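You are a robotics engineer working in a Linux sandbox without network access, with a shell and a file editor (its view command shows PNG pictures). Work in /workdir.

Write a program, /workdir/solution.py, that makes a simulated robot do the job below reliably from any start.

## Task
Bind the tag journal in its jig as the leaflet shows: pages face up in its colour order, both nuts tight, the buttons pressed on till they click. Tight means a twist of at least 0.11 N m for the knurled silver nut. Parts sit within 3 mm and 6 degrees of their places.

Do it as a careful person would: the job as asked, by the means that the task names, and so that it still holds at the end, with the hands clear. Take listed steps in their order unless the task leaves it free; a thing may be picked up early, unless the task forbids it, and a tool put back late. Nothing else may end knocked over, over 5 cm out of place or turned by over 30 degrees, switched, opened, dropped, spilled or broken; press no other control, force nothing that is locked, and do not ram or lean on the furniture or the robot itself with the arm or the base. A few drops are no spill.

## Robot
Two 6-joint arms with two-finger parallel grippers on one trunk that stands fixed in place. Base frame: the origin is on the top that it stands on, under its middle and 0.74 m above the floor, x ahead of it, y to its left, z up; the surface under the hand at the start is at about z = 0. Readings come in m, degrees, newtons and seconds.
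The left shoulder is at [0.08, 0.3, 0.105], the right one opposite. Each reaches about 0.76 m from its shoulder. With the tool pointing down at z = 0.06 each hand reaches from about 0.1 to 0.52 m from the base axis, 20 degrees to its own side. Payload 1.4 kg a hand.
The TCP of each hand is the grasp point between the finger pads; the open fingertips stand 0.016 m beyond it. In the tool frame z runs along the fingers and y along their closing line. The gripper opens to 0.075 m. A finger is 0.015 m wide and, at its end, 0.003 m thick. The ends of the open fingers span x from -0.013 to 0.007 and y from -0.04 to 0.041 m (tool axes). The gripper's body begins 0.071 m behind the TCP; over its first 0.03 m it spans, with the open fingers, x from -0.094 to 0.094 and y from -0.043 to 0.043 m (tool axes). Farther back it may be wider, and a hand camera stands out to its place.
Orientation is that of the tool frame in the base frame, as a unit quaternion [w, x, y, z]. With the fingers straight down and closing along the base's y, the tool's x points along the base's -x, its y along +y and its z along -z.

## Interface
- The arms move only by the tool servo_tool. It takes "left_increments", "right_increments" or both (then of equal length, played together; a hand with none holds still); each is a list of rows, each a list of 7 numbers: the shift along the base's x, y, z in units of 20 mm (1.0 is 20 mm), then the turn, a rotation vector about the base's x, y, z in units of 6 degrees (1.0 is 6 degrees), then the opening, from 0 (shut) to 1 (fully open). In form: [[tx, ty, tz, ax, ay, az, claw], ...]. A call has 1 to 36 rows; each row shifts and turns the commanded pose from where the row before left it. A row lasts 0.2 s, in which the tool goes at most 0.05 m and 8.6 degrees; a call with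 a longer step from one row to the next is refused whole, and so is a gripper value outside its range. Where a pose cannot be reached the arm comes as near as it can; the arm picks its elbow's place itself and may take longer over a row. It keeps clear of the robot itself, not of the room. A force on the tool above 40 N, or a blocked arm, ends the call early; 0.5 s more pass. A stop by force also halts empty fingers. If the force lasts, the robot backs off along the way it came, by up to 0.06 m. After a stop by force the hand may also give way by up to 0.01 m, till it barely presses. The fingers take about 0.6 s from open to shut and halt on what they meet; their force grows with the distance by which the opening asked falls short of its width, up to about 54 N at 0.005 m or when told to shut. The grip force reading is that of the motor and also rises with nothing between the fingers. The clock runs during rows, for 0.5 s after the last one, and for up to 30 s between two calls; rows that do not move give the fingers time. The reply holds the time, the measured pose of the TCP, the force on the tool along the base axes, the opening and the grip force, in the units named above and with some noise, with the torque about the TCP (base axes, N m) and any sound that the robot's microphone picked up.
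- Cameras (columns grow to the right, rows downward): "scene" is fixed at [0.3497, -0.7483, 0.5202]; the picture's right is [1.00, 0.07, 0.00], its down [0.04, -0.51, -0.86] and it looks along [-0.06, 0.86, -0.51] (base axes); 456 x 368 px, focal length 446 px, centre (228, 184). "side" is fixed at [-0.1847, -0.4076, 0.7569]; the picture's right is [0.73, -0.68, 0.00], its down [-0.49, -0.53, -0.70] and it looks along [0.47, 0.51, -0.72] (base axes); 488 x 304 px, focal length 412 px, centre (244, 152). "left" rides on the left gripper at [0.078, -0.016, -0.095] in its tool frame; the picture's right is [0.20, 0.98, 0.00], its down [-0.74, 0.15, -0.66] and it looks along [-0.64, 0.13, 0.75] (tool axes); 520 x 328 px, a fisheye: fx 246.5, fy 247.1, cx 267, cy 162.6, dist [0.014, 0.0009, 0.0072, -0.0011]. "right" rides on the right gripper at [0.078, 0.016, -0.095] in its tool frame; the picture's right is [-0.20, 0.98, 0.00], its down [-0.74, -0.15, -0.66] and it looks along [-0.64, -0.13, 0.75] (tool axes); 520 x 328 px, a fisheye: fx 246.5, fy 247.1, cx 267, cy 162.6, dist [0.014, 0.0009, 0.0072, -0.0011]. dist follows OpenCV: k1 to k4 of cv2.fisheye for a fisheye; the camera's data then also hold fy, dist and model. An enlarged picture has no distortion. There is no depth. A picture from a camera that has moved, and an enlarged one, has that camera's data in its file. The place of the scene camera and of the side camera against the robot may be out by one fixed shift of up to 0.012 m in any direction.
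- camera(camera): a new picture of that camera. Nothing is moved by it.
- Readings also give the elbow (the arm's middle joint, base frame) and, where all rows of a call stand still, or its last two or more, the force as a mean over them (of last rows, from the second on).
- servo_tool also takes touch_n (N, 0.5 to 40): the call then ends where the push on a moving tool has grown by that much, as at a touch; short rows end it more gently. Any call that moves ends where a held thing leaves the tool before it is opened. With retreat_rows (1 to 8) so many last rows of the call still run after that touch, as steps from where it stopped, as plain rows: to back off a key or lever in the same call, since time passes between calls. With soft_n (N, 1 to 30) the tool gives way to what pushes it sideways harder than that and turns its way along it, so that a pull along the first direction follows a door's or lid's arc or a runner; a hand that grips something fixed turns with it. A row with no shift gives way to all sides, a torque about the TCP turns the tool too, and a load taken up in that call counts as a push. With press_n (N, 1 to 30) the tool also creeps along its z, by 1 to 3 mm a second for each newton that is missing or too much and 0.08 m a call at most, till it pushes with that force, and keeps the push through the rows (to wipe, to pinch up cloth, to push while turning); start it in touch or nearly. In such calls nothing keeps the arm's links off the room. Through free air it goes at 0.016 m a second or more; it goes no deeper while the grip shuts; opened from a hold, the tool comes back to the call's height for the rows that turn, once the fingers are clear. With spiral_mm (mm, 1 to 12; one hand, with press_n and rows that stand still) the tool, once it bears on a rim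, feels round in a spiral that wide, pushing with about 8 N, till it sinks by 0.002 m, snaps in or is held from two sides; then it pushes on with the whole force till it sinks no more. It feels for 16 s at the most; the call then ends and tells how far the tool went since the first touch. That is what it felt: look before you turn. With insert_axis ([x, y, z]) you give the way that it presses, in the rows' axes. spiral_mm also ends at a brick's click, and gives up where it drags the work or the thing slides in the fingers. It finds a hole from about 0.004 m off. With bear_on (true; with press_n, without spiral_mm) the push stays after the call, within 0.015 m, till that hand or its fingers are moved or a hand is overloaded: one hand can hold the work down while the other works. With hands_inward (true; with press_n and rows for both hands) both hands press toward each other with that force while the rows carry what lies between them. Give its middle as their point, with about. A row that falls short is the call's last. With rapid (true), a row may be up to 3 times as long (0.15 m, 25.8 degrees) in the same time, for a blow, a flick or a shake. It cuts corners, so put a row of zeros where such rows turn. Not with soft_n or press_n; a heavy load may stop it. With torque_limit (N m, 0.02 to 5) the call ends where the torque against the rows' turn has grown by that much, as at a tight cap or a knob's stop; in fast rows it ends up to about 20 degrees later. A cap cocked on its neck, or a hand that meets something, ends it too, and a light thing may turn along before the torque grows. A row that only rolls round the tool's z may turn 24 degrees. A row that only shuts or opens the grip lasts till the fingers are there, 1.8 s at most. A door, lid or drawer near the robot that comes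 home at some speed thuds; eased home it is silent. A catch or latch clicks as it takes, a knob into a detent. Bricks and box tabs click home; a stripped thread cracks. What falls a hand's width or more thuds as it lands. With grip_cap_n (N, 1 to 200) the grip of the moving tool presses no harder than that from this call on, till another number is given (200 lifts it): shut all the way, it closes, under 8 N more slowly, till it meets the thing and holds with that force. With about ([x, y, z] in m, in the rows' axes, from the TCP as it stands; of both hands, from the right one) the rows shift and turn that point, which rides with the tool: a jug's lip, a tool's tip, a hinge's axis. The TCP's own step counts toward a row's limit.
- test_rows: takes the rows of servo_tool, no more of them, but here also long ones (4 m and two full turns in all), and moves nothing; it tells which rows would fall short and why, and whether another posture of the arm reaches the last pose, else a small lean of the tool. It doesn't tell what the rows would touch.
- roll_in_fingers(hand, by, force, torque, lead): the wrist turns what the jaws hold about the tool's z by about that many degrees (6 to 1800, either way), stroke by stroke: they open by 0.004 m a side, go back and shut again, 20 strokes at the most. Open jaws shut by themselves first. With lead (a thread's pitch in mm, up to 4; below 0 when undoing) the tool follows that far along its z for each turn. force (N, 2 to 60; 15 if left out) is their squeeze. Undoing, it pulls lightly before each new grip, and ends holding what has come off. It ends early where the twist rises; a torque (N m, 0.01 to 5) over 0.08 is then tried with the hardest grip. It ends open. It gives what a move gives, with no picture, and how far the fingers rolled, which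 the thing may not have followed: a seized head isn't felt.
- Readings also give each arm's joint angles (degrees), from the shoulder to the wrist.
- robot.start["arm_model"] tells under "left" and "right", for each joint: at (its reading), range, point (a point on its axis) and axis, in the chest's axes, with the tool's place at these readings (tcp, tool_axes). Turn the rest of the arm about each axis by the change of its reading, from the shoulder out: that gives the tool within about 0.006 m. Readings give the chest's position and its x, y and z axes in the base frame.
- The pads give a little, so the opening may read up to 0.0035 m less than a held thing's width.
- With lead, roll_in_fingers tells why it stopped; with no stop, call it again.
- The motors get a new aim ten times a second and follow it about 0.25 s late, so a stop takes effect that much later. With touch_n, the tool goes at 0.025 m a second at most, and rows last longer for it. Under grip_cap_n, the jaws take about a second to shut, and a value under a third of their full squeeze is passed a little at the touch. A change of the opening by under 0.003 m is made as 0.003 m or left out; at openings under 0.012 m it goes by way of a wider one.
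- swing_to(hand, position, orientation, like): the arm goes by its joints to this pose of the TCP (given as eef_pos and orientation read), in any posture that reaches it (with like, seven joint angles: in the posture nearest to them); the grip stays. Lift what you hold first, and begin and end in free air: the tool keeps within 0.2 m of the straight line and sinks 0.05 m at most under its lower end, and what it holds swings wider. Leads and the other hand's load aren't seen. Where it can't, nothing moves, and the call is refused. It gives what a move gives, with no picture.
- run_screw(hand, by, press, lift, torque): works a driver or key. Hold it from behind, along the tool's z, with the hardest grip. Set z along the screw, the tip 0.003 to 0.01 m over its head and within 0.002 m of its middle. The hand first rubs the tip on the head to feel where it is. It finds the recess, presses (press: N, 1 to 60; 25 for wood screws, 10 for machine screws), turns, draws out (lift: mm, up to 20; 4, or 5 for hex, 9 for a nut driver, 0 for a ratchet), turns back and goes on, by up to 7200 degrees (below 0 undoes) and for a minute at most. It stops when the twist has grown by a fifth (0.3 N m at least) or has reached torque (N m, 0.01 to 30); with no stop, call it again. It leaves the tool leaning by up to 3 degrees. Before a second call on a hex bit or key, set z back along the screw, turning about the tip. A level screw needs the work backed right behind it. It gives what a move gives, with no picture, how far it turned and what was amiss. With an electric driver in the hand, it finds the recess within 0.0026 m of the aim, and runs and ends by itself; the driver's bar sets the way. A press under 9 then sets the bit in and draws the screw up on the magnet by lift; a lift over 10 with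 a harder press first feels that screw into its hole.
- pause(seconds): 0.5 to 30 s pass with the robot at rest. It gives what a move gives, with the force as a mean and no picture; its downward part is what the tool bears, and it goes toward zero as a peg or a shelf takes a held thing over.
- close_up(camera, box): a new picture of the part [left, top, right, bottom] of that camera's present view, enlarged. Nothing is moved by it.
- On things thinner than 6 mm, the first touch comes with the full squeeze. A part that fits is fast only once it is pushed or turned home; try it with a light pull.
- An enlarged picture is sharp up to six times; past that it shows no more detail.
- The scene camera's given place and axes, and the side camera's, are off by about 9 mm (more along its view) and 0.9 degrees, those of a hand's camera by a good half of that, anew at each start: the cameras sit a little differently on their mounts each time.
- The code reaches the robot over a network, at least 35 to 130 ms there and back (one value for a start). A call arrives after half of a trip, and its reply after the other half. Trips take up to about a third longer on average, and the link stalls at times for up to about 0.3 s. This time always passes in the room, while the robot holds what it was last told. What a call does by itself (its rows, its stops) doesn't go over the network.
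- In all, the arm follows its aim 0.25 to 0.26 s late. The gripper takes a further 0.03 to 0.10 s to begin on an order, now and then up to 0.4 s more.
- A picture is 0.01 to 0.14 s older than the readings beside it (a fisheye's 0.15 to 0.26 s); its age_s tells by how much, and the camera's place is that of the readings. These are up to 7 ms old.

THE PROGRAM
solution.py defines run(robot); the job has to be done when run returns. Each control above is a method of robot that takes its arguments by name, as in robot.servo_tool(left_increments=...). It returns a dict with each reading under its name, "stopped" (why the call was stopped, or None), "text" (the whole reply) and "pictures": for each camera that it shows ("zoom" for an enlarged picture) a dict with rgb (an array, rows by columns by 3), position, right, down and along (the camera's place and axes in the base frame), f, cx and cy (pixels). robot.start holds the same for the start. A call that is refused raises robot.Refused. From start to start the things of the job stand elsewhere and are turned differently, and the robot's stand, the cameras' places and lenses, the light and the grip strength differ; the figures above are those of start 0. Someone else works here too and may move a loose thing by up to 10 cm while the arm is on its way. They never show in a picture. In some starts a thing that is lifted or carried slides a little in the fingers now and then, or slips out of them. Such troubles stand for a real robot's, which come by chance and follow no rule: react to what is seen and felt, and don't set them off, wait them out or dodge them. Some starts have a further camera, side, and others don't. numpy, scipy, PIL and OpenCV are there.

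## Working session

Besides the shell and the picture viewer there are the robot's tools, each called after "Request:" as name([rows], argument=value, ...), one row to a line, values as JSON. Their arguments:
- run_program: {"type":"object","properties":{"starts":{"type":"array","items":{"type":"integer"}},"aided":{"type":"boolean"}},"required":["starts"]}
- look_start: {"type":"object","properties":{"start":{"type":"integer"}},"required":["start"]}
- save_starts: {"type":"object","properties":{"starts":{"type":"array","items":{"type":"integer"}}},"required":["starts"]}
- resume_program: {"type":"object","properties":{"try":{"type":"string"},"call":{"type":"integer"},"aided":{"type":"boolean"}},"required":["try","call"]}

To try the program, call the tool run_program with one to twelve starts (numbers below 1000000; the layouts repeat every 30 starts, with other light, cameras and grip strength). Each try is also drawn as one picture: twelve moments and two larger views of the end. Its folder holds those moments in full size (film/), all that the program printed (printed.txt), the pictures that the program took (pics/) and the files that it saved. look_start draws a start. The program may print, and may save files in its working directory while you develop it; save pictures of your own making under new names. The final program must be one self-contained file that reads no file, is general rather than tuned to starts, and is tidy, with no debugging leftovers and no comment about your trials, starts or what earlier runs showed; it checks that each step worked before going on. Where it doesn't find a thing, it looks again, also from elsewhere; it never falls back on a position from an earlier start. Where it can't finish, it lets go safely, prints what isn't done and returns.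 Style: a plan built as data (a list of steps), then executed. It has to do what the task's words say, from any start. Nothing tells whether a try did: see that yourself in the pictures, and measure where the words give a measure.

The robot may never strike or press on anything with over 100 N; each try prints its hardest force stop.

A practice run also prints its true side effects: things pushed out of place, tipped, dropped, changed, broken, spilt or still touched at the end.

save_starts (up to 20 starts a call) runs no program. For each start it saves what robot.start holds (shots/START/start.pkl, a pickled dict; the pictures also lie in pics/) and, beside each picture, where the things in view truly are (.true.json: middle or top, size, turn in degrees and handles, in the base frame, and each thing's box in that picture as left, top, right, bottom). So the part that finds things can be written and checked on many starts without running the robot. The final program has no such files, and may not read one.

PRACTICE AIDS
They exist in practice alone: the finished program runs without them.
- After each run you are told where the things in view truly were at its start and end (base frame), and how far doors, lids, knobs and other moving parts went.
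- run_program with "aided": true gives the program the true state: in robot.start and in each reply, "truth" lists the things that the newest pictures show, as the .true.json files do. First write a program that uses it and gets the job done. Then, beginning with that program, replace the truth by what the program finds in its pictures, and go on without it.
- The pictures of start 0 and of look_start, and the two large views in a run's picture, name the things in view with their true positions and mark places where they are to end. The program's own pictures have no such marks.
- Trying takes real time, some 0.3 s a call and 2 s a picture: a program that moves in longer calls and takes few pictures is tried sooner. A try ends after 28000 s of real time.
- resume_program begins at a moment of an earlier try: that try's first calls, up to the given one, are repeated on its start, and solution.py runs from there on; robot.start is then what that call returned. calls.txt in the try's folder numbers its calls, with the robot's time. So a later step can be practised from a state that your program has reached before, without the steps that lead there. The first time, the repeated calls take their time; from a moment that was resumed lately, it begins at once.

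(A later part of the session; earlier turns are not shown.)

Request:
run_program(starts=[256,1006,1036,1066,1000,1001,1002,1003,1004,1005,1007,1008], aided=true)

```text
start 256: the program ran to its end; ended at 315 s after 83 calls; force stops 0; side effects: none; picture: runs/043_start256/film.png
truly, at the start (base frame, m): black tag page middle [0.243, 0.095, 0.02], turned -90.0 degrees; brown spacer strip middle [0.233, -0.02, 0.019], turned -90.0 degrees; pink tag page middle [0.338, -0.395, 0.02], turned -90.0 degrees; brown spacer strip middle [0.233, -0.076, 0.019], turned -90.0 degrees; cream tag page middle [0.433, -0.055, 0.02], turned -90.0 degrees; brown spacer strip middle [0.233, -0.132, 0.019], turned -90.0 degrees; teal tag page middle [0.338, 0.095, 0.02], turned -90.0 degrees; brown spacer strip middle [0.233, -0.188, 0.019], turned -90.0 degrees; yellow tag page middle [0.338, -0.055, 0.02], turned -90.0 degrees; brown spacer strip middle [0.233, -0.244, 0.019], turned -90.0 degrees; purple tag page middle [0.433, 0.095, 0.02], turned -90.0 degrees; brown spacer strip middle [0.233, -0.3, 0.019], turned -90.0 degrees; red front cover middle [0.433, -0.395, 0.022], turned -90.0 degrees; brass binding bar middle [0.233, -0.38, 0.019], turned -90.0 degrees; large cream button middle [0.361, -0.492, 0.014], turned 96.0 degrees; small teal button middle [0.399, -0.587, 0.014], turned 70.0 degrees
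truly, at the end (base frame, m): black tag page middle [0.243, 0.095, 0.02], turned -90.0 degrees; brown spacer strip middle [0.233, -0.02, 0.019], turned -90.0 degrees; pink tag page middle [0.338, -0.395, 0.02], turned -90.0 degrees; brown spacer strip middle [0.233, -0.076, 0.019], turned -90.0 degrees; cream tag page middle [0.433, -0.055, 0.02], turned -90.0 degrees; brown spacer strip middle [0.233, -0.132, 0.019], turned -90.0 degrees; teal tag page middle [0.338, 0.095, 0.02], turned -90.0 degrees; brown spacer strip middle [0.233, -0.188, 0.019], turned -90.0 degrees; yellow tag page middle [0.338, -0.055, 0.02], turned -90.0 degrees; brown spacer strip middle [0.233, -0.244, 0.019], turned -90.0 degrees; purple tag page middle [0.433, 0.095, 0.02], turned -90.0 degrees; brown spacer strip middle [0.233, -0.3, 0.019], turned -90.0 degrees; red front cover middle [0.433, -0.395, 0.022], turned -90.0 degrees; brass binding bar middle [0.233, -0.38, 0.019], turned -90.0 degrees; knurled silver nut middle [0.173, -0.586, 0.006], turned 9.0 degrees; knurled silver nut middle [0.174, -0.358, 0.009], turned -20.0 degrees
survey 72 []
off {'teal page0': [13, -6, 1], 'purple page1': [13, -7, 0]} doubles 0
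jig seen [True, True] [ 340.0 -215.0   11.0]
purple page:l84 nut:r82R

start 1006: the program ran to its end; ended at 472 s after 145 calls; force stops 0; side effects: none; picture: runs/043_start1006/film.png
truly, at the start (base frame, m): black tag page middle [0.243, 0.095, 0.02], turned -90.0 degrees; brown spacer strip middle [0.233, -0.02, 0.019], turned -90.0 degrees; pink tag page middle [0.338, -0.395, 0.02], turned -90.0 degrees; brown spacer strip middle [0.233, -0.076, 0.019], turned -90.0 degrees; cream tag page middle [0.433, -0.055, 0.02], turned -90.0 degrees; brown spacer strip middle [0.233, -0.132, 0.019], turned -90.0 degrees; teal tag page middle [0.338, 0.095, 0.02], turned -90.0 degrees; brown spacer strip middle [0.233, -0.188, 0.019], turned -90.0 degrees; yellow tag page middle [0.338, -0.055, 0.02], turned -90.0 degrees; brown spacer strip middle [0.233, -0.244, 0.019], turned -90.0 degrees; purple tag page middle [0.433, 0.095, 0.02], turned -90.0 degrees; brown spacer strip middle [0.233, -0.3, 0.019], turned -90.0 degrees; red front cover middle [0.433, -0.395, 0.022], turned -90.0 degrees; brass binding bar middle [0.233, -0.38, 0.019], turned -90.0 degrees; knurled silver nut middle [0.173, -0.586, 0.006], turned 9.0 degrees; knurled silver nut middle [0.174, -0.358, 0.009], turned -20.0 degrees
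truly, at the end (base frame, m): black tag page middle [0.243, 0.095, 0.02], turned -90.0 degrees; brown spacer strip middle [0.233, -0.02, 0.019], turned -90.0 degrees; pink tag page middle [0.338, -0.395, 0.02], turned -90.0 degrees; brown spacer strip middle [0.233, -0.076, 0.019], turned -90.0 degrees; cream tag page middle [0.433, -0.055, 0.02], turned -90.0 degrees; brown spacer strip middle [0.233, -0.132, 0.019], turned -90.0 degrees; teal tag page middle [0.338, 0.095, 0.02], turned -90.0 degrees; brown spacer strip middle [0.233, -0.188, 0.019], turned -90.0 degrees; yellow tag page middle [0.338, -0.055, 0.02], turned -90.0 degrees; brown spacer strip middle [0.233, -0.244, 0.019], turned -90.0 degrees; purple tag page middle [0.433, 0.095, 0.02], turned -90.0 degrees; brown spacer strip middle [0.233, -0.3, 0.019], turned -90.0 degrees; red front cover middle [0.433, -0.395, 0.022], turned -90.0 degrees; brass binding bar middle [0.233, -0.38, 0.019], turned -90.0 degrees; knurled silver nut middle [0.173, -0.586, 0.006], turned 9.0 degrees; knurled silver nut middle [0.174, -0.358, 0.009], turned -20.0 degrees
survey 133 []
off {'teal page1': [13, -6, 1], 'purple page13': [13, -7, 0]} doubles 1
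jig seen [True, True] [ 340.0 -215.0   11.0]
spacer:r23R purple page:l84 nut:r79R

start 1036: the program ran to its end; ended at 291 s after 96 calls; force stops 0; side effects: none; picture: runs/043_start1036/film.png
truly, at the start (base frame, m): black tag page middle [0.243, 0.095, 0.02], turned -90.0 degrees; brown spacer strip middle [0.233, -0.02, 0.019], turned -90.0 degrees; pink tag page middle [0.338, -0.395, 0.02], turned -90.0 degrees; brown spacer strip middle [0.233, -0.076, 0.019], turned -90.0 degrees; cream tag page middle [0.433, -0.055, 0.02], turned -90.0 degrees; brown spacer strip middle [0.233, -0.132, 0.019], turned -90.0 degrees; teal tag page middle [0.338, 0.095, 0.02], turned -90.0 degrees; brown spacer strip middle [0.233, -0.188, 0.019], turned -90.0 degrees; yellow tag page middle [0.338, -0.055, 0.02], turned -90.0 degrees; brown spacer strip middle [0.233, -0.244, 0.019], turned -90.0 degrees; purple tag page middle [0.433, 0.095, 0.02], turned -90.0 degrees; brown spacer strip middle [0.233, -0.3, 0.019], turned -90.0 degrees; red front cover middle [0.433, -0.395, 0.022], turned -90.0 degrees; brass binding bar middle [0.233, -0.38, 0.019], turned -90.0 degrees; knurled silver nut middle [0.174, -0.358, 0.009], turned -20.0 degrees; large cream button middle [0.361, -0.492, 0.014], turned 96.0 degrees
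truly, at the end (base frame, m): black tag page middle [0.243, 0.095, 0.02], turned -90.0 degrees; brown spacer strip middle [0.233, -0.02, 0.019], turned -90.0 degrees; pink tag page middle [0.338, -0.395, 0.02], turned -90.0 degrees; brown spacer strip middle [0.233, -0.076, 0.019], turned -90.0 degrees; cream tag page middle [0.433, -0.055, 0.02], turned -90.0 degrees; brown spacer strip middle [0.233, -0.132, 0.019], turned -90.0 degrees; teal tag page middle [0.338, 0.095, 0.02], turned -90.0 degrees; brown spacer strip middle [0.233, -0.188, 0.019], turned -90.0 degrees; yellow tag page middle [0.338, -0.055, 0.02], turned -90.0 degrees; brown spacer strip middle [0.233, -0.244, 0.019], turned -90.0 degrees; purple tag page middle [0.433, 0.095, 0.02], turned -90.0 degrees; brown spacer strip middle [0.233, -0.3, 0.019], turned -90.0 degrees; red front cover middle [0.433, -0.395, 0.022], turned -90.0 degrees; brass binding bar middle [0.233, -0.38, 0.019], turned -90.0 degrees; knurled silver nut middle [0.173, -0.586, 0.006], turned 9.0 degrees; knurled silver nut middle [0.174, -0.358, 0.009], turned -20.0 degrees
survey 85 []
off {'teal page0': [15, -8, 0], 'purple page1': [15, -10, 0], 'black page2': [15, -6, 1], 'cream page4': [12, -9, 1]} doubles 0
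jig seen [True, True] [ 341.0 -213.0   11.0]
purple page:l84 nut:r73R

start 1066: the program ran to its end; ended at 473 s after 134 calls; force stops 0; side effects: none; picture: runs/043_start1066/film.png
truly, at the start (base frame, m): black tag page middle [0.243, 0.095, 0.02], turned -90.0 degrees; brown spacer strip middle [0.233, -0.02, 0.019], turned -90.0 degrees; pink tag page middle [0.338, -0.395, 0.02], turned -90.0 degrees; brown spacer strip middle [0.233, -0.076, 0.019], turned -90.0 degrees; cream tag page middle [0.433, -0.055, 0.02], turned -90.0 degrees; brown spacer strip middle [0.233, -0.132, 0.019], turned -90.0 degrees; teal tag page middle [0.338, 0.095, 0.02], turned -90.0 degrees; brown spacer strip middle [0.233, -0.188, 0.019], turned -90.0 degrees; yellow tag page middle [0.338, -0.055, 0.02], turned -90.0 degrees; brown spacer strip middle [0.233, -0.244, 0.019], turned -90.0 degrees; purple tag page middle [0.433, 0.095, 0.02], turned -90.0 degrees; brown spacer strip middle [0.233, -0.3, 0.019], turned -90.0 degrees; red front cover middle [0.433, -0.395, 0.022], turned -90.0 degrees; brass binding bar middle [0.233, -0.38, 0.019], turned -90.0 degrees; knurled silver nut middle [0.173, -0.586, 0.006], turned 9.0 degrees; knurled silver nut middle [0.174, -0.358, 0.009], turned -20.0 degrees
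truly, at the end (base frame, m): black tag page middle [0.243, 0.095, 0.02], turned -90.0 degrees; brown spacer strip middle [0.233, -0.02, 0.019], turned -90.0 degrees; pink tag page middle [0.338, -0.395, 0.02], turned -90.0 degrees; brown spacer strip middle [0.233, -0.076, 0.019], turned -90.0 degrees; cream tag page middle [0.433, -0.055, 0.02], turned -90.0 degrees; brown spacer strip middle [0.233, -0.132, 0.019], turned -90.0 degrees; teal tag page middle [0.338, 0.095, 0.02], turned -90.0 degrees; brown spacer strip middle [0.233, -0.188, 0.019], turned -90.0 degrees; yellow tag page middle [0.338, -0.055, 0.02], turned -90.0 degrees; brown spacer strip middle [0.233, -0.244, 0.019], turned -90.0 degrees; purple tag page middle [0.433, 0.095, 0.02], turned -90.0 degrees; brown spacer strip middle [0.233, -0.3, 0.019], turned -90.0 degrees; red front cover middle [0.433, -0.395, 0.022], turned -90.0 degrees; brass binding bar middle [0.233, -0.38, 0.019], turned -90.0 degrees; knurled silver nut middle [0.173, -0.586, 0.006], turned 9.0 degrees; knurled silver nut middle [0.174, -0.358, 0.009], turned -20.0 degrees
survey 123 []
off {'teal page2': [13, -6, 0], 'purple page13': [13, -7, 0]} doubles 1
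jig seen [True, True] [ 339.0 -214.0   11.0]
spacer:r23R purple page:l84 nut:r72R

start 1000: the program ran to its end; ended at 424 s after 118 calls; force stops 0; side effects: none; picture: runs/043_start1000/film.png
truly, at the start (base frame, m): black tag page middle [0.243, 0.195, 0.02], turned -90.0 degrees; brown spacer strip middle [0.233, 0.08, 0.019], turned -90.0 degrees; pink tag page middle [0.338, -0.295, 0.02], turned -90.0 degrees; brown spacer strip middle [0.233, 0.024, 0.019], turned -90.0 degrees; cream tag page middle [0.433, 0.045, 0.02], turned -90.0 degrees; brown spacer strip middle [0.233, -0.032, 0.019], turned -90.0 degrees; teal tag page middle [0.338, 0.195, 0.02], turned -90.0 degrees; brown spacer strip middle [0.233, -0.088, 0.019], turned -90.0 degrees; yellow tag page middle [0.338, 0.045, 0.02], turned -90.0 degrees; brown spacer strip middle [0.233, -0.144, 0.019], turned -90.0 degrees; purple tag page middle [0.433, 0.195, 0.02], turned -90.0 degrees; brown spacer strip middle [0.233, -0.2, 0.019], turned -90.0 degrees; red front cover middle [0.433, -0.295, 0.022], turned -90.0 degrees; brass binding bar middle [0.233, -0.28, 0.019], turned -90.0 degrees; knurled silver nut middle [0.272, -0.406, 0.015], turned -125.0 degrees; knurled silver nut middle [0.256, -0.456, 0.015], turned -164.0 degrees
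truly, at the end (base frame, m): black tag page middle [0.243, 0.195, 0.02], turned -90.0 degrees; brown spacer strip middle [0.233, 0.08, 0.019], turned -90.0 degrees; pink tag page middle [0.338, -0.295, 0.02], turned -90.0 degrees; brown spacer strip middle [0.233, 0.024, 0.019], turned -90.0 degrees; cream tag page middle [0.433, 0.045, 0.02], turned -90.0 degrees; brown spacer strip middle [0.233, -0.032, 0.019], turned -90.0 degrees; teal tag page middle [0.338, 0.195, 0.02], turned -90.0 degrees; brown spacer strip middle [0.233, -0.088, 0.019], turned -90.0 degrees; yellow tag page middle [0.338, 0.045, 0.02], turned -90.0 degrees; brown spacer strip middle [0.233, -0.144, 0.019], turned -90.0 degrees; brown spacer strip middle [0.233, -0.2, 0.019], turned -90.0 degrees; red front cover middle [0.433, -0.295, 0.022], turned -90.0 degrees; brass binding bar middle [0.233, -0.28, 0.019], turned -90.0 degrees; knurled silver nut middle [0.272, -0.406, 0.015], turned -125.0 degrees; knurled silver nut middle [0.256, -0.456, 0.015], turned -164.0 degrees; large cream button middle [0.336, -0.525, 0.01], turned -121.0 degrees
survey 110 []
off {} doubles 0
jig seen [True, True] [ 338.0 -121.0   11.0]

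start 1001: the program ran to its end; ended at 208 s after 65 calls; force stops 0; side effects: none; picture: runs/043_start1001/film.png
truly, at the start (base frame, m): black tag page middle [0.243, 0.195, 0.02], turned -90.0 degrees; brown spacer strip middle [0.233, 0.08, 0.019], turned -90.0 degrees; pink tag page middle [0.338, -0.295, 0.02], turned -90.0 degrees; brown spacer strip middle [0.233, 0.024, 0.019], turned -90.0 degrees; cream tag page middle [0.433, 0.045, 0.02], turned -90.0 degrees; brown spacer strip middle [0.233, -0.032, 0.019], turned -90.0 degrees; teal tag page middle [0.338, 0.195, 0.02], turned -90.0 degrees; brown spacer strip middle [0.233, -0.088, 0.019], turned -90.0 degrees; yellow tag page middle [0.338, 0.045, 0.02], turned -90.0 degrees; brown spacer strip middle [0.233, -0.144, 0.019], turned -90.0 degrees; purple tag page middle [0.433, 0.195, 0.02], turned -90.0 degrees; brown spacer strip middle [0.233, -0.2, 0.019], turned -90.0 degrees; red front cover middle [0.433, -0.295, 0.022], turned -90.0 degrees; brass binding bar middle [0.233, -0.28, 0.019], turned -90.0 degrees; knurled silver nut middle [0.168, -0.044, 0.006], turned -25.0 degrees; knurled silver nut middle [0.251, -0.49, 0.015], turned 34.0 degrees
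truly, at the end (base frame, m): black tag page middle [0.243, 0.195, 0.02], turned -90.0 degrees; brown spacer strip middle [0.233, 0.08, 0.019], turned -90.0 degrees; pink tag page middle [0.338, -0.295, 0.02], turned -90.0 degrees; brown spacer strip middle [0.233, 0.024, 0.019], turned -90.0 degrees; cream tag page middle [0.433, 0.045, 0.02], turned -90.0 degrees; brown spacer strip middle [0.233, -0.032, 0.019], turned -90.0 degrees; teal tag page middle [0.338, 0.195, 0.02], turned -90.0 degrees; brown spacer strip middle [0.233, -0.088, 0.019], turned -90.0 degrees; yellow tag page middle [0.338, 0.045, 0.02], turned -90.0 degrees; brown spacer strip middle [0.233, -0.144, 0.019], turned -90.0 degrees; purple tag page middle [0.433, 0.195, 0.02], turned -90.0 degrees; brown spacer strip middle [0.233, -0.2, 0.019], turned -90.0 degrees; red front cover middle [0.433, -0.295, 0.022], turned -90.0 degrees; brass binding bar middle [0.233, -0.28, 0.019], turned -90.0 degrees; knurled silver nut middle [0.168, -0.044, 0.006], turned -25.0 degrees; knurled silver nut middle [0.251, -0.49, 0.015], turned 34.0 degrees
survey 57 []
off {} doubles 0
jig seen [True, True] [ 340.0 -120.0   11.0]

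start 1002: the program ran to its end; ended at 205 s after 62 calls; force stops 0; side effects: none; picture: runs/043_start1002/film.png
truly, at the start (base frame, m): black tag page middle [0.243, 0.245, 0.02], turned -90.0 degrees; brown spacer strip middle [0.233, 0.13, 0.019], turned -90.0 degrees; pink tag page middle [0.338, -0.245, 0.02], turned -90.0 degrees; brown spacer strip middle [0.233, 0.074, 0.019], turned -90.0 degrees; cream tag page middle [0.433, 0.095, 0.02], turned -90.0 degrees; brown spacer strip middle [0.233, 0.018, 0.019], turned -90.0 degrees; teal tag page middle [0.338, 0.245, 0.02], turned -90.0 degrees; brown spacer strip middle [0.233, -0.038, 0.019], turned -90.0 degrees; yellow tag page middle [0.338, 0.095, 0.02], turned -90.0 degrees; brown spacer strip middle [0.233, -0.094, 0.019], turned -90.0 degrees; purple tag page middle [0.433, 0.245, 0.02], turned -90.0 degrees; brown spacer strip middle [0.233, -0.15, 0.019], turned -90.0 degrees; red front cover middle [0.433, -0.245, 0.022], turned -90.0 degrees; brass binding bar middle [0.233, -0.23, 0.019], turned -90.0 degrees; knurled silver nut middle [0.146, -0.164, 0.006], turned 141.0 degrees; knurled silver nut middle [0.257, -0.19, 0.015], turned -71.0 degrees
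truly, at the end (base frame, m): black tag page middle [0.243, 0.245, 0.02], turned -90.0 degrees; brown spacer strip middle [0.233, 0.13, 0.019], turned -90.0 degrees; pink tag page middle [0.338, -0.245, 0.02], turned -90.0 degrees; brown spacer strip middle [0.233, 0.074, 0.019], turned -90.0 degrees; cream tag page middle [0.433, 0.095, 0.02], turned -90.0 degrees; brown spacer strip middle [0.233, 0.018, 0.019], turned -90.0 degrees; teal tag page middle [0.338, 0.245, 0.02], turned -90.0 degrees; brown spacer strip middle [0.233, -0.038, 0.019], turned -90.0 degrees; yellow tag page middle [0.338, 0.095, 0.02], turned -90.0 degrees; brown spacer strip middle [0.233, -0.094, 0.019], turned -90.0 degrees; purple tag page middle [0.433, 0.245, 0.02], turned -90.0 degrees; brown spacer strip middle [0.233, -0.15, 0.019], turned -90.0 degrees; red front cover middle [0.433, -0.245, 0.022], turned -90.0 degrees; brass binding bar middle [0.233, -0.23, 0.019], turned -90.0 degrees; knurled silver nut middle [0.146, -0.164, 0.006], turned 141.0 degrees; knurled silver nut middle [0.257, -0.19, 0.015], turned -71.0 degrees
survey 54 []
off {} doubles 0
jig seen [True, True] [352.0 -67.0  11.0]

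start 1003: the program ran to its end; ended at 165 s after 57 calls; force stops 0; side effects: none; picture: runs/043_start1003/film.png
truly, at the start (base frame, m): black tag page middle [0.243, 0.345, 0.02], turned -90.0 degrees; brown spacer strip middle [0.233, 0.23, 0.019], turned -90.0 degrees; pink tag page middle [0.338, -0.145, 0.02], turned -90.0 degrees; brown spacer strip middle [0.233, 0.174, 0.019], turned -90.0 degrees; cream tag page middle [0.433, 0.195, 0.02], turned -90.0 degrees; brown spacer strip middle [0.233, 0.118, 0.019], turned -90.0 degrees; teal tag page middle [0.338, 0.345, 0.02], turned -90.0 degrees; brown spacer strip middle [0.233, 0.062, 0.019], turned -90.0 degrees; yellow tag page middle [0.338, 0.195, 0.02], turned -90.0 degrees; brown spacer strip middle [0.233, 0.006, 0.019], turned -90.0 degrees; purple tag page middle [0.433, 0.345, 0.02], turned -90.0 degrees; brown spacer strip middle [0.233, -0.05, 0.019], turned -90.0 degrees; red front cover middle [0.433, -0.145, 0.022], turned -90.0 degrees; brass binding bar middle [0.233, -0.13, 0.019], turned -90.0 degrees; knurled silver nut middle [0.164, 0.104, 0.006], turned -171.0 degrees; knurled silver nut middle [0.295, -0.315, 0.015], turned 102.0 degrees
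truly, at the end (base frame, m): black tag page middle [0.243, 0.345, 0.02], turned -90.0 degrees; brown spacer strip middle [0.233, 0.23, 0.019], turned -90.0 degrees; pink tag page middle [0.338, -0.145, 0.02], turned -90.0 degrees; brown spacer strip middle [0.233, 0.174, 0.019], turned -90.0 degrees; cream tag page middle [0.433, 0.195, 0.02], turned -90.0 degrees; brown spacer strip middle [0.233, 0.118, 0.019], turned -90.0 degrees; teal tag page middle [0.338, 0.345, 0.02], turned -90.0 degrees; brown spacer strip middle [0.233, 0.062, 0.019], turned -90.0 degrees; yellow tag page middle [0.338, 0.195, 0.02], turned -90.0 degrees; brown spacer strip middle [0.233, 0.006, 0.019], turned -90.0 degrees; purple tag page middle [0.433, 0.345, 0.02], turned -90.0 degrees; brown spacer strip middle [0.233, -0.05, 0.019], turned -90.0 degrees; red front cover middle [0.433, -0.145, 0.022], turned -90.0 degrees; brass binding bar middle [0.233, -0.13, 0.019], turned -90.0 degrees; knurled silver nut middle [0.164, 0.104, 0.006], turned -171.0 degrees; knurled silver nut middle [0.295, -0.315, 0.015], turned 102.0 degrees
survey 49 []
off {} doubles 0
jig seen [True, True] [341.0  31.0  11.0]

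start 1004: the program ran to its end; ended at 141 s after 58 calls; force stops 0; side effects: none; picture: runs/043_start1004/film.png
truly, at the start (base frame, m): black tag page middle [0.243, 0.395, 0.02], turned -90.0 degrees; brown spacer strip middle [0.233, 0.28, 0.019], turned -90.0 degrees; pink tag page middle [0.338, -0.095, 0.02], turned -90.0 degrees; brown spacer strip middle [0.233, 0.224, 0.019], turned -90.0 degrees; cream tag page middle [0.433, 0.245, 0.02], turned -90.0 degrees; brown spacer strip middle [0.233, 0.168, 0.019], turned -90.0 degrees; teal tag page middle [0.338, 0.395, 0.02], turned -90.0 degrees; brown spacer strip middle [0.233, 0.112, 0.019], turned -90.0 degrees; yellow tag page middle [0.338, 0.245, 0.02], turned -90.0 degrees; brown spacer strip middle [0.233, 0.056, 0.019], turned -90.0 degrees; purple tag page middle [0.433, 0.395, 0.02], turned -90.0 degrees; brown spacer strip middle [0.233, 0.0, 0.019], turned -90.0 degrees; red front cover middle [0.433, -0.095, 0.022], turned -90.0 degrees; brass binding bar middle [0.233, -0.08, 0.019], turned -90.0 degrees; knurled silver nut middle [0.119, -0.124, 0.006], turned 109.0 degrees; knurled silver nut middle [0.273, -0.244, 0.015], turned -116.0 degrees
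truly, at the end (base frame, m): black tag page middle [0.243, 0.395, 0.02], turned -90.0 degrees; brown spacer strip middle [0.233, 0.28, 0.019], turned -90.0 degrees; pink tag page middle [0.338, -0.095, 0.02], turned -90.0 degrees; brown spacer strip middle [0.233, 0.224, 0.019], turned -90.0 degrees; cream tag page middle [0.433, 0.245, 0.02], turned -90.0 degrees; brown spacer strip middle [0.233, 0.168, 0.019], turned -90.0 degrees; teal tag page middle [0.338, 0.395, 0.02], turned -90.0 degrees; brown spacer strip middle [0.233, 0.112, 0.019], turned -90.0 degrees; yellow tag page middle [0.338, 0.245, 0.02], turned -90.0 degrees; brown spacer strip middle [0.233, 0.056, 0.019], turned -90.0 degrees; purple tag page middle [0.433, 0.395, 0.02], turned -90.0 degrees; brown spacer strip middle [0.233, 0.0, 0.019], turned -90.0 degrees; red front cover middle [0.433, -0.095, 0.022], turned -90.0 degrees; brass binding bar middle [0.233, -0.08, 0.019], turned -90.0 degrees; knurled silver nut middle [0.119, -0.124, 0.006], turned 109.0 degrees; knurled silver nut middle [0.273, -0.244, 0.015], turned -116.0 degrees
survey 49 []
off {} doubles 0
jig seen [True, True] [341.0  82.0  11.0]
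nut:r5R

start 1005: the program ran to its end; ended at 183 s after 60 calls; force stops 0; side effects: none; picture: runs/043_start1005/film.png
truly, at the start (base frame, m): black tag page middle [0.243, 0.295, 0.02], turned -90.0 degrees; brown spacer strip middle [0.233, 0.18, 0.019], turned -90.0 degrees; pink tag page middle [0.338, -0.195, 0.02], turned -90.0 degrees; brown spacer strip middle [0.233, 0.124, 0.019], turned -90.0 degrees; cream tag page middle [0.433, 0.145, 0.02], turned -90.0 degrees; brown spacer strip middle [0.233, 0.068, 0.019], turned -90.0 degrees; teal tag page middle [0.338, 0.295, 0.02], turned -90.0 degrees; brown spacer strip middle [0.233, 0.012, 0.019], turned -90.0 degrees; yellow tag page middle [0.338, 0.145, 0.02], turned -90.0 degrees; brown spacer strip middle [0.233, -0.044, 0.019], turned -90.0 degrees; purple tag page middle [0.433, 0.295, 0.02], turned -90.0 degrees; brown spacer strip middle [0.233, -0.1, 0.019], turned -90.0 degrees; red front cover middle [0.433, -0.195, 0.022], turned -90.0 degrees; brass binding bar middle [0.233, -0.18, 0.019], turned -90.0 degrees; knurled silver nut middle [0.292, -0.334, 0.015], turned 45.0 degrees; knurled silver nut middle [0.203, -0.139, 0.015], turned -107.0 degrees
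truly, at the end (base frame, m): black tag page middle [0.243, 0.295, 0.02], turned -90.0 degrees; brown spacer strip middle [0.233, 0.18, 0.019], turned -90.0 degrees; pink tag page middle [0.338, -0.195, 0.02], turned -90.0 degrees; brown spacer strip middle [0.233, 0.124, 0.019], turned -90.0 degrees; cream tag page middle [0.433, 0.145, 0.02], turned -90.0 degrees; brown spacer strip middle [0.233, 0.068, 0.019], turned -90.0 degrees; teal tag page middle [0.338, 0.295, 0.02], turned -90.0 degrees; brown spacer strip middle [0.233, 0.012, 0.019], turned -90.0 degrees; yellow tag page middle [0.338, 0.145, 0.02], turned -90.0 degrees; brown spacer strip middle [0.233, -0.044, 0.019], turned -90.0 degrees; purple tag page middle [0.433, 0.295, 0.02], turned -90.0 degrees; brown spacer strip middle [0.233, -0.1, 0.019], turned -90.0 degrees; red front cover middle [0.433, -0.195, 0.022], turned -90.0 degrees; brass binding bar middle [0.233, -0.18, 0.019], turned -90.0 degrees; knurled silver nut middle [0.292, -0.334, 0.015], turned 45.0 degrees; knurled silver nut middle [0.203, -0.139, 0.015], turned -107.0 degrees
survey 52 []
off {} doubles 0
jig seen [True, True] [345.0 -20.0  11.0]

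start 1007: the program ran to its end; ended at 335 s after 104 calls; force stops 0; side effects: none; picture: runs/043_start1007/film.png
truly, at the start (base frame, m): black tag page middle [0.193, 0.245, 0.02], turned -90.0 degrees; brown spacer strip middle [0.183, 0.13, 0.019], turned -90.0 degrees; pink tag page middle [0.288, -0.245, 0.02], turned -90.0 degrees; brown spacer strip middle [0.183, 0.074, 0.019], turned -90.0 degrees; cream tag page middle [0.383, 0.095, 0.02], turned -90.0 degrees; brown spacer strip middle [0.183, 0.018, 0.019], turned -90.0 degrees; teal tag page middle [0.288, 0.245, 0.02], turned -90.0 degrees; brown spacer strip middle [0.183, -0.038, 0.019], turned -90.0 degrees; yellow tag page middle [0.288, 0.095, 0.02], turned -90.0 degrees; brown spacer strip middle [0.183, -0.094, 0.019], turned -90.0 degrees; purple tag page middle [0.383, 0.245, 0.02], turned -90.0 degrees; brown spacer strip middle [0.183, -0.15, 0.019], turned -90.0 degrees; red front cover middle [0.383, -0.245, 0.022], turned -90.0 degrees; brass binding bar middle [0.183, -0.23, 0.019], turned -90.0 degrees; knurled silver nut middle [0.188, -0.404, 0.015], turned -139.0 degrees; knurled silver nut middle [0.016, -0.096, 0.006], turned 35.0 degrees
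truly, at the end (base frame, m): black tag page middle [0.193, 0.245, 0.02], turned -90.0 degrees; brown spacer strip middle [0.183, 0.13, 0.019], turned -90.0 degrees; pink tag page middle [0.288, -0.245, 0.02], turned -90.0 degrees; brown spacer strip middle [0.183, 0.074, 0.019], turned -90.0 degrees; cream tag page middle [0.383, 0.095, 0.02], turned -90.0 degrees; brown spacer strip middle [0.183, 0.018, 0.019], turned -90.0 degrees; teal tag page middle [0.288, 0.245, 0.02], turned -90.0 degrees; brown spacer strip middle [0.183, -0.038, 0.019], turned -90.0 degrees; yellow tag page middle [0.288, 0.095, 0.02], turned -90.0 degrees; brown spacer strip middle [0.183, -0.094, 0.019], turned -90.0 degrees; purple tag page middle [0.383, 0.245, 0.02], turned -90.0 degrees; brown spacer strip middle [0.183, -0.15, 0.019], turned -90.0 degrees; red front cover middle [0.383, -0.245, 0.022], turned -90.0 degrees; brass binding bar middle [0.183, -0.23, 0.019], turned -90.0 degrees; knurled silver nut middle [0.188, -0.404, 0.015], turned -139.0 degrees; knurled silver nut middle [0.016, -0.096, 0.006], turned 35.0 degrees
survey 89 []
off {} doubles 0
jig seen [True, True] [302.0 -65.0  11.0]
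black page:l114R

start 1008: the program ran to its end; ended at 153 s after 61 calls; force stops 0; side effects: none; picture: runs/043_start1008/film.png
truly, at the start (base frame, m): black tag page middle [0.243, 0.395, 0.02], turned -90.0 degrees; brown spacer strip middle [0.233, 0.28, 0.019], turned -90.0 degrees; pink tag page middle [0.338, -0.095, 0.02], turned -90.0 degrees; brown spacer strip middle [0.233, 0.224, 0.019], turned -90.0 degrees; cream tag page middle [0.433, 0.245, 0.02], turned -90.0 degrees; brown spacer strip middle [0.233, 0.168, 0.019], turned -90.0 degrees; teal tag page middle [0.338, 0.395, 0.02], turned -90.0 degrees; brown spacer strip middle [0.233, 0.112, 0.019], turned -90.0 degrees; yellow tag page middle [0.338, 0.245, 0.02], turned -90.0 degrees; brown spacer strip middle [0.233, 0.056, 0.019], turned -90.0 degrees; purple tag page middle [0.433, 0.395, 0.02], turned -90.0 degrees; brown spacer strip middle [0.233, 0.0, 0.019], turned -90.0 degrees; red front cover middle [0.433, -0.095, 0.022], turned -90.0 degrees; brass binding bar middle [0.233, -0.08, 0.019], turned -90.0 degrees; knurled silver nut middle [0.205, -0.04, 0.015], turned 40.0 degrees; large cream button middle [0.445, -0.292, 0.014], turned -155.0 degrees
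truly, at the end (base frame, m): black tag page middle [0.243, 0.395, 0.02], turned -90.0 degrees; brown spacer strip middle [0.233, 0.28, 0.019], turned -90.0 degrees; pink tag page middle [0.338, -0.095, 0.02], turned -90.0 degrees; brown spacer strip middle [0.233, 0.224, 0.019], turned -90.0 degrees; cream tag page middle [0.433, 0.245, 0.02], turned -90.0 degrees; brown spacer strip middle [0.233, 0.168, 0.019], turned -90.0 degrees; teal tag page middle [0.338, 0.395, 0.02], turned -90.0 degrees; brown spacer strip middle [0.233, 0.112, 0.019], turned -90.0 degrees; yellow tag page middle [0.338, 0.245, 0.02], turned -90.0 degrees; brown spacer strip middle [0.233, 0.056, 0.019], turned -90.0 degrees; purple tag page middle [0.433, 0.395, 0.02], turned -90.0 degrees; brown spacer strip middle [0.233, 0.0, 0.019], turned -90.0 degrees; red front cover middle [0.433, -0.095, 0.022], turned -90.0 degrees; brass binding bar middle [0.233, -0.08, 0.019], turned -90.0 degrees; knurled silver nut middle [0.204, -0.244, 0.015], turned -84.0 degrees; knurled silver nut middle [0.205, -0.04, 0.015], turned 40.0 degrees
survey 52 []
off {} doubles 0
jig seen [True, True] [350.0  75.0  11.0]
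nut:r3R
```

```bash
cd /workdir && ls && wc -l src/*.py && ls runs | tail -30
```

```text
build.sh
colours.pkl
colours2.pkl
crop.py
dev.py
e1.py
e2.py
e3.py
e4.py
e5.py
e6.py
e7.py
e8.py
e9.py
ed.py
ends.py
fingers.pkl
lib.py
mock.py
off1.py
off10.py
off11.py
off12.py
off13.py
off2.py
off20.py
off21.py
off3.py
off30.py
off31.py
off32.py
off33.py
off34.py
off35.py
off36.py
off37.py
off38.py
off39.py
off4.py
off40.py
off41.py
off42.py
off43.py
off44.py
off45.py
off46.py
off47.py
off48.py
off49.py
off5.py
off50.py
off51.py
off52.py
off53.py
off54.py
off55.py
off56.py
off57.py
off58.py
off59.py
off6.py
off60.py
off61.py
off62.py
off63.py
off64.py
off65.py
off66.py
off67.py
off68.py
off69.py
off7.py
off70.py
off71.py
off8.py
off9.py
old
pagecols0.pkl
pagecols1.pkl
pics
pose207.pkl
replay.py
replay2.py
rs.py
runs
sheet.py
shots
show.py
solution.py
src
start0
state.py
t.py
tools_truth.py
tr.py
unused.py
views.pkl
   202 src/a_core.py
   261 src/b_shapes.py
   210 src/c_vision.py
   134 src/d_belief.py
    99 src/dev_hooks.py
    31 src/dev_rec.py
   231 src/e_arm.py
   457 src/f_bench.py
   232 src/g_reach.py
   374 src/h_job.py
     5 src/state.py
    17 src/test_pop.py
    17 src/test_small.py
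    39 src/test_survey.py
  2309 total
039_start242
039_start243
039_start245
039_start246
040_start235
041_start205
042_start247
042_start248
042_start249
042_start250
042_start251
042_start252
042_start253
042_start254
042_start255
042_start256
042_start265
042_start295
043_start1000
043_start1001
043_start1002
043_start1003
043_start1004
043_start1005
043_start1006
043_start1007
043_start1008
043_start1036
043_start1066
043_start256
```

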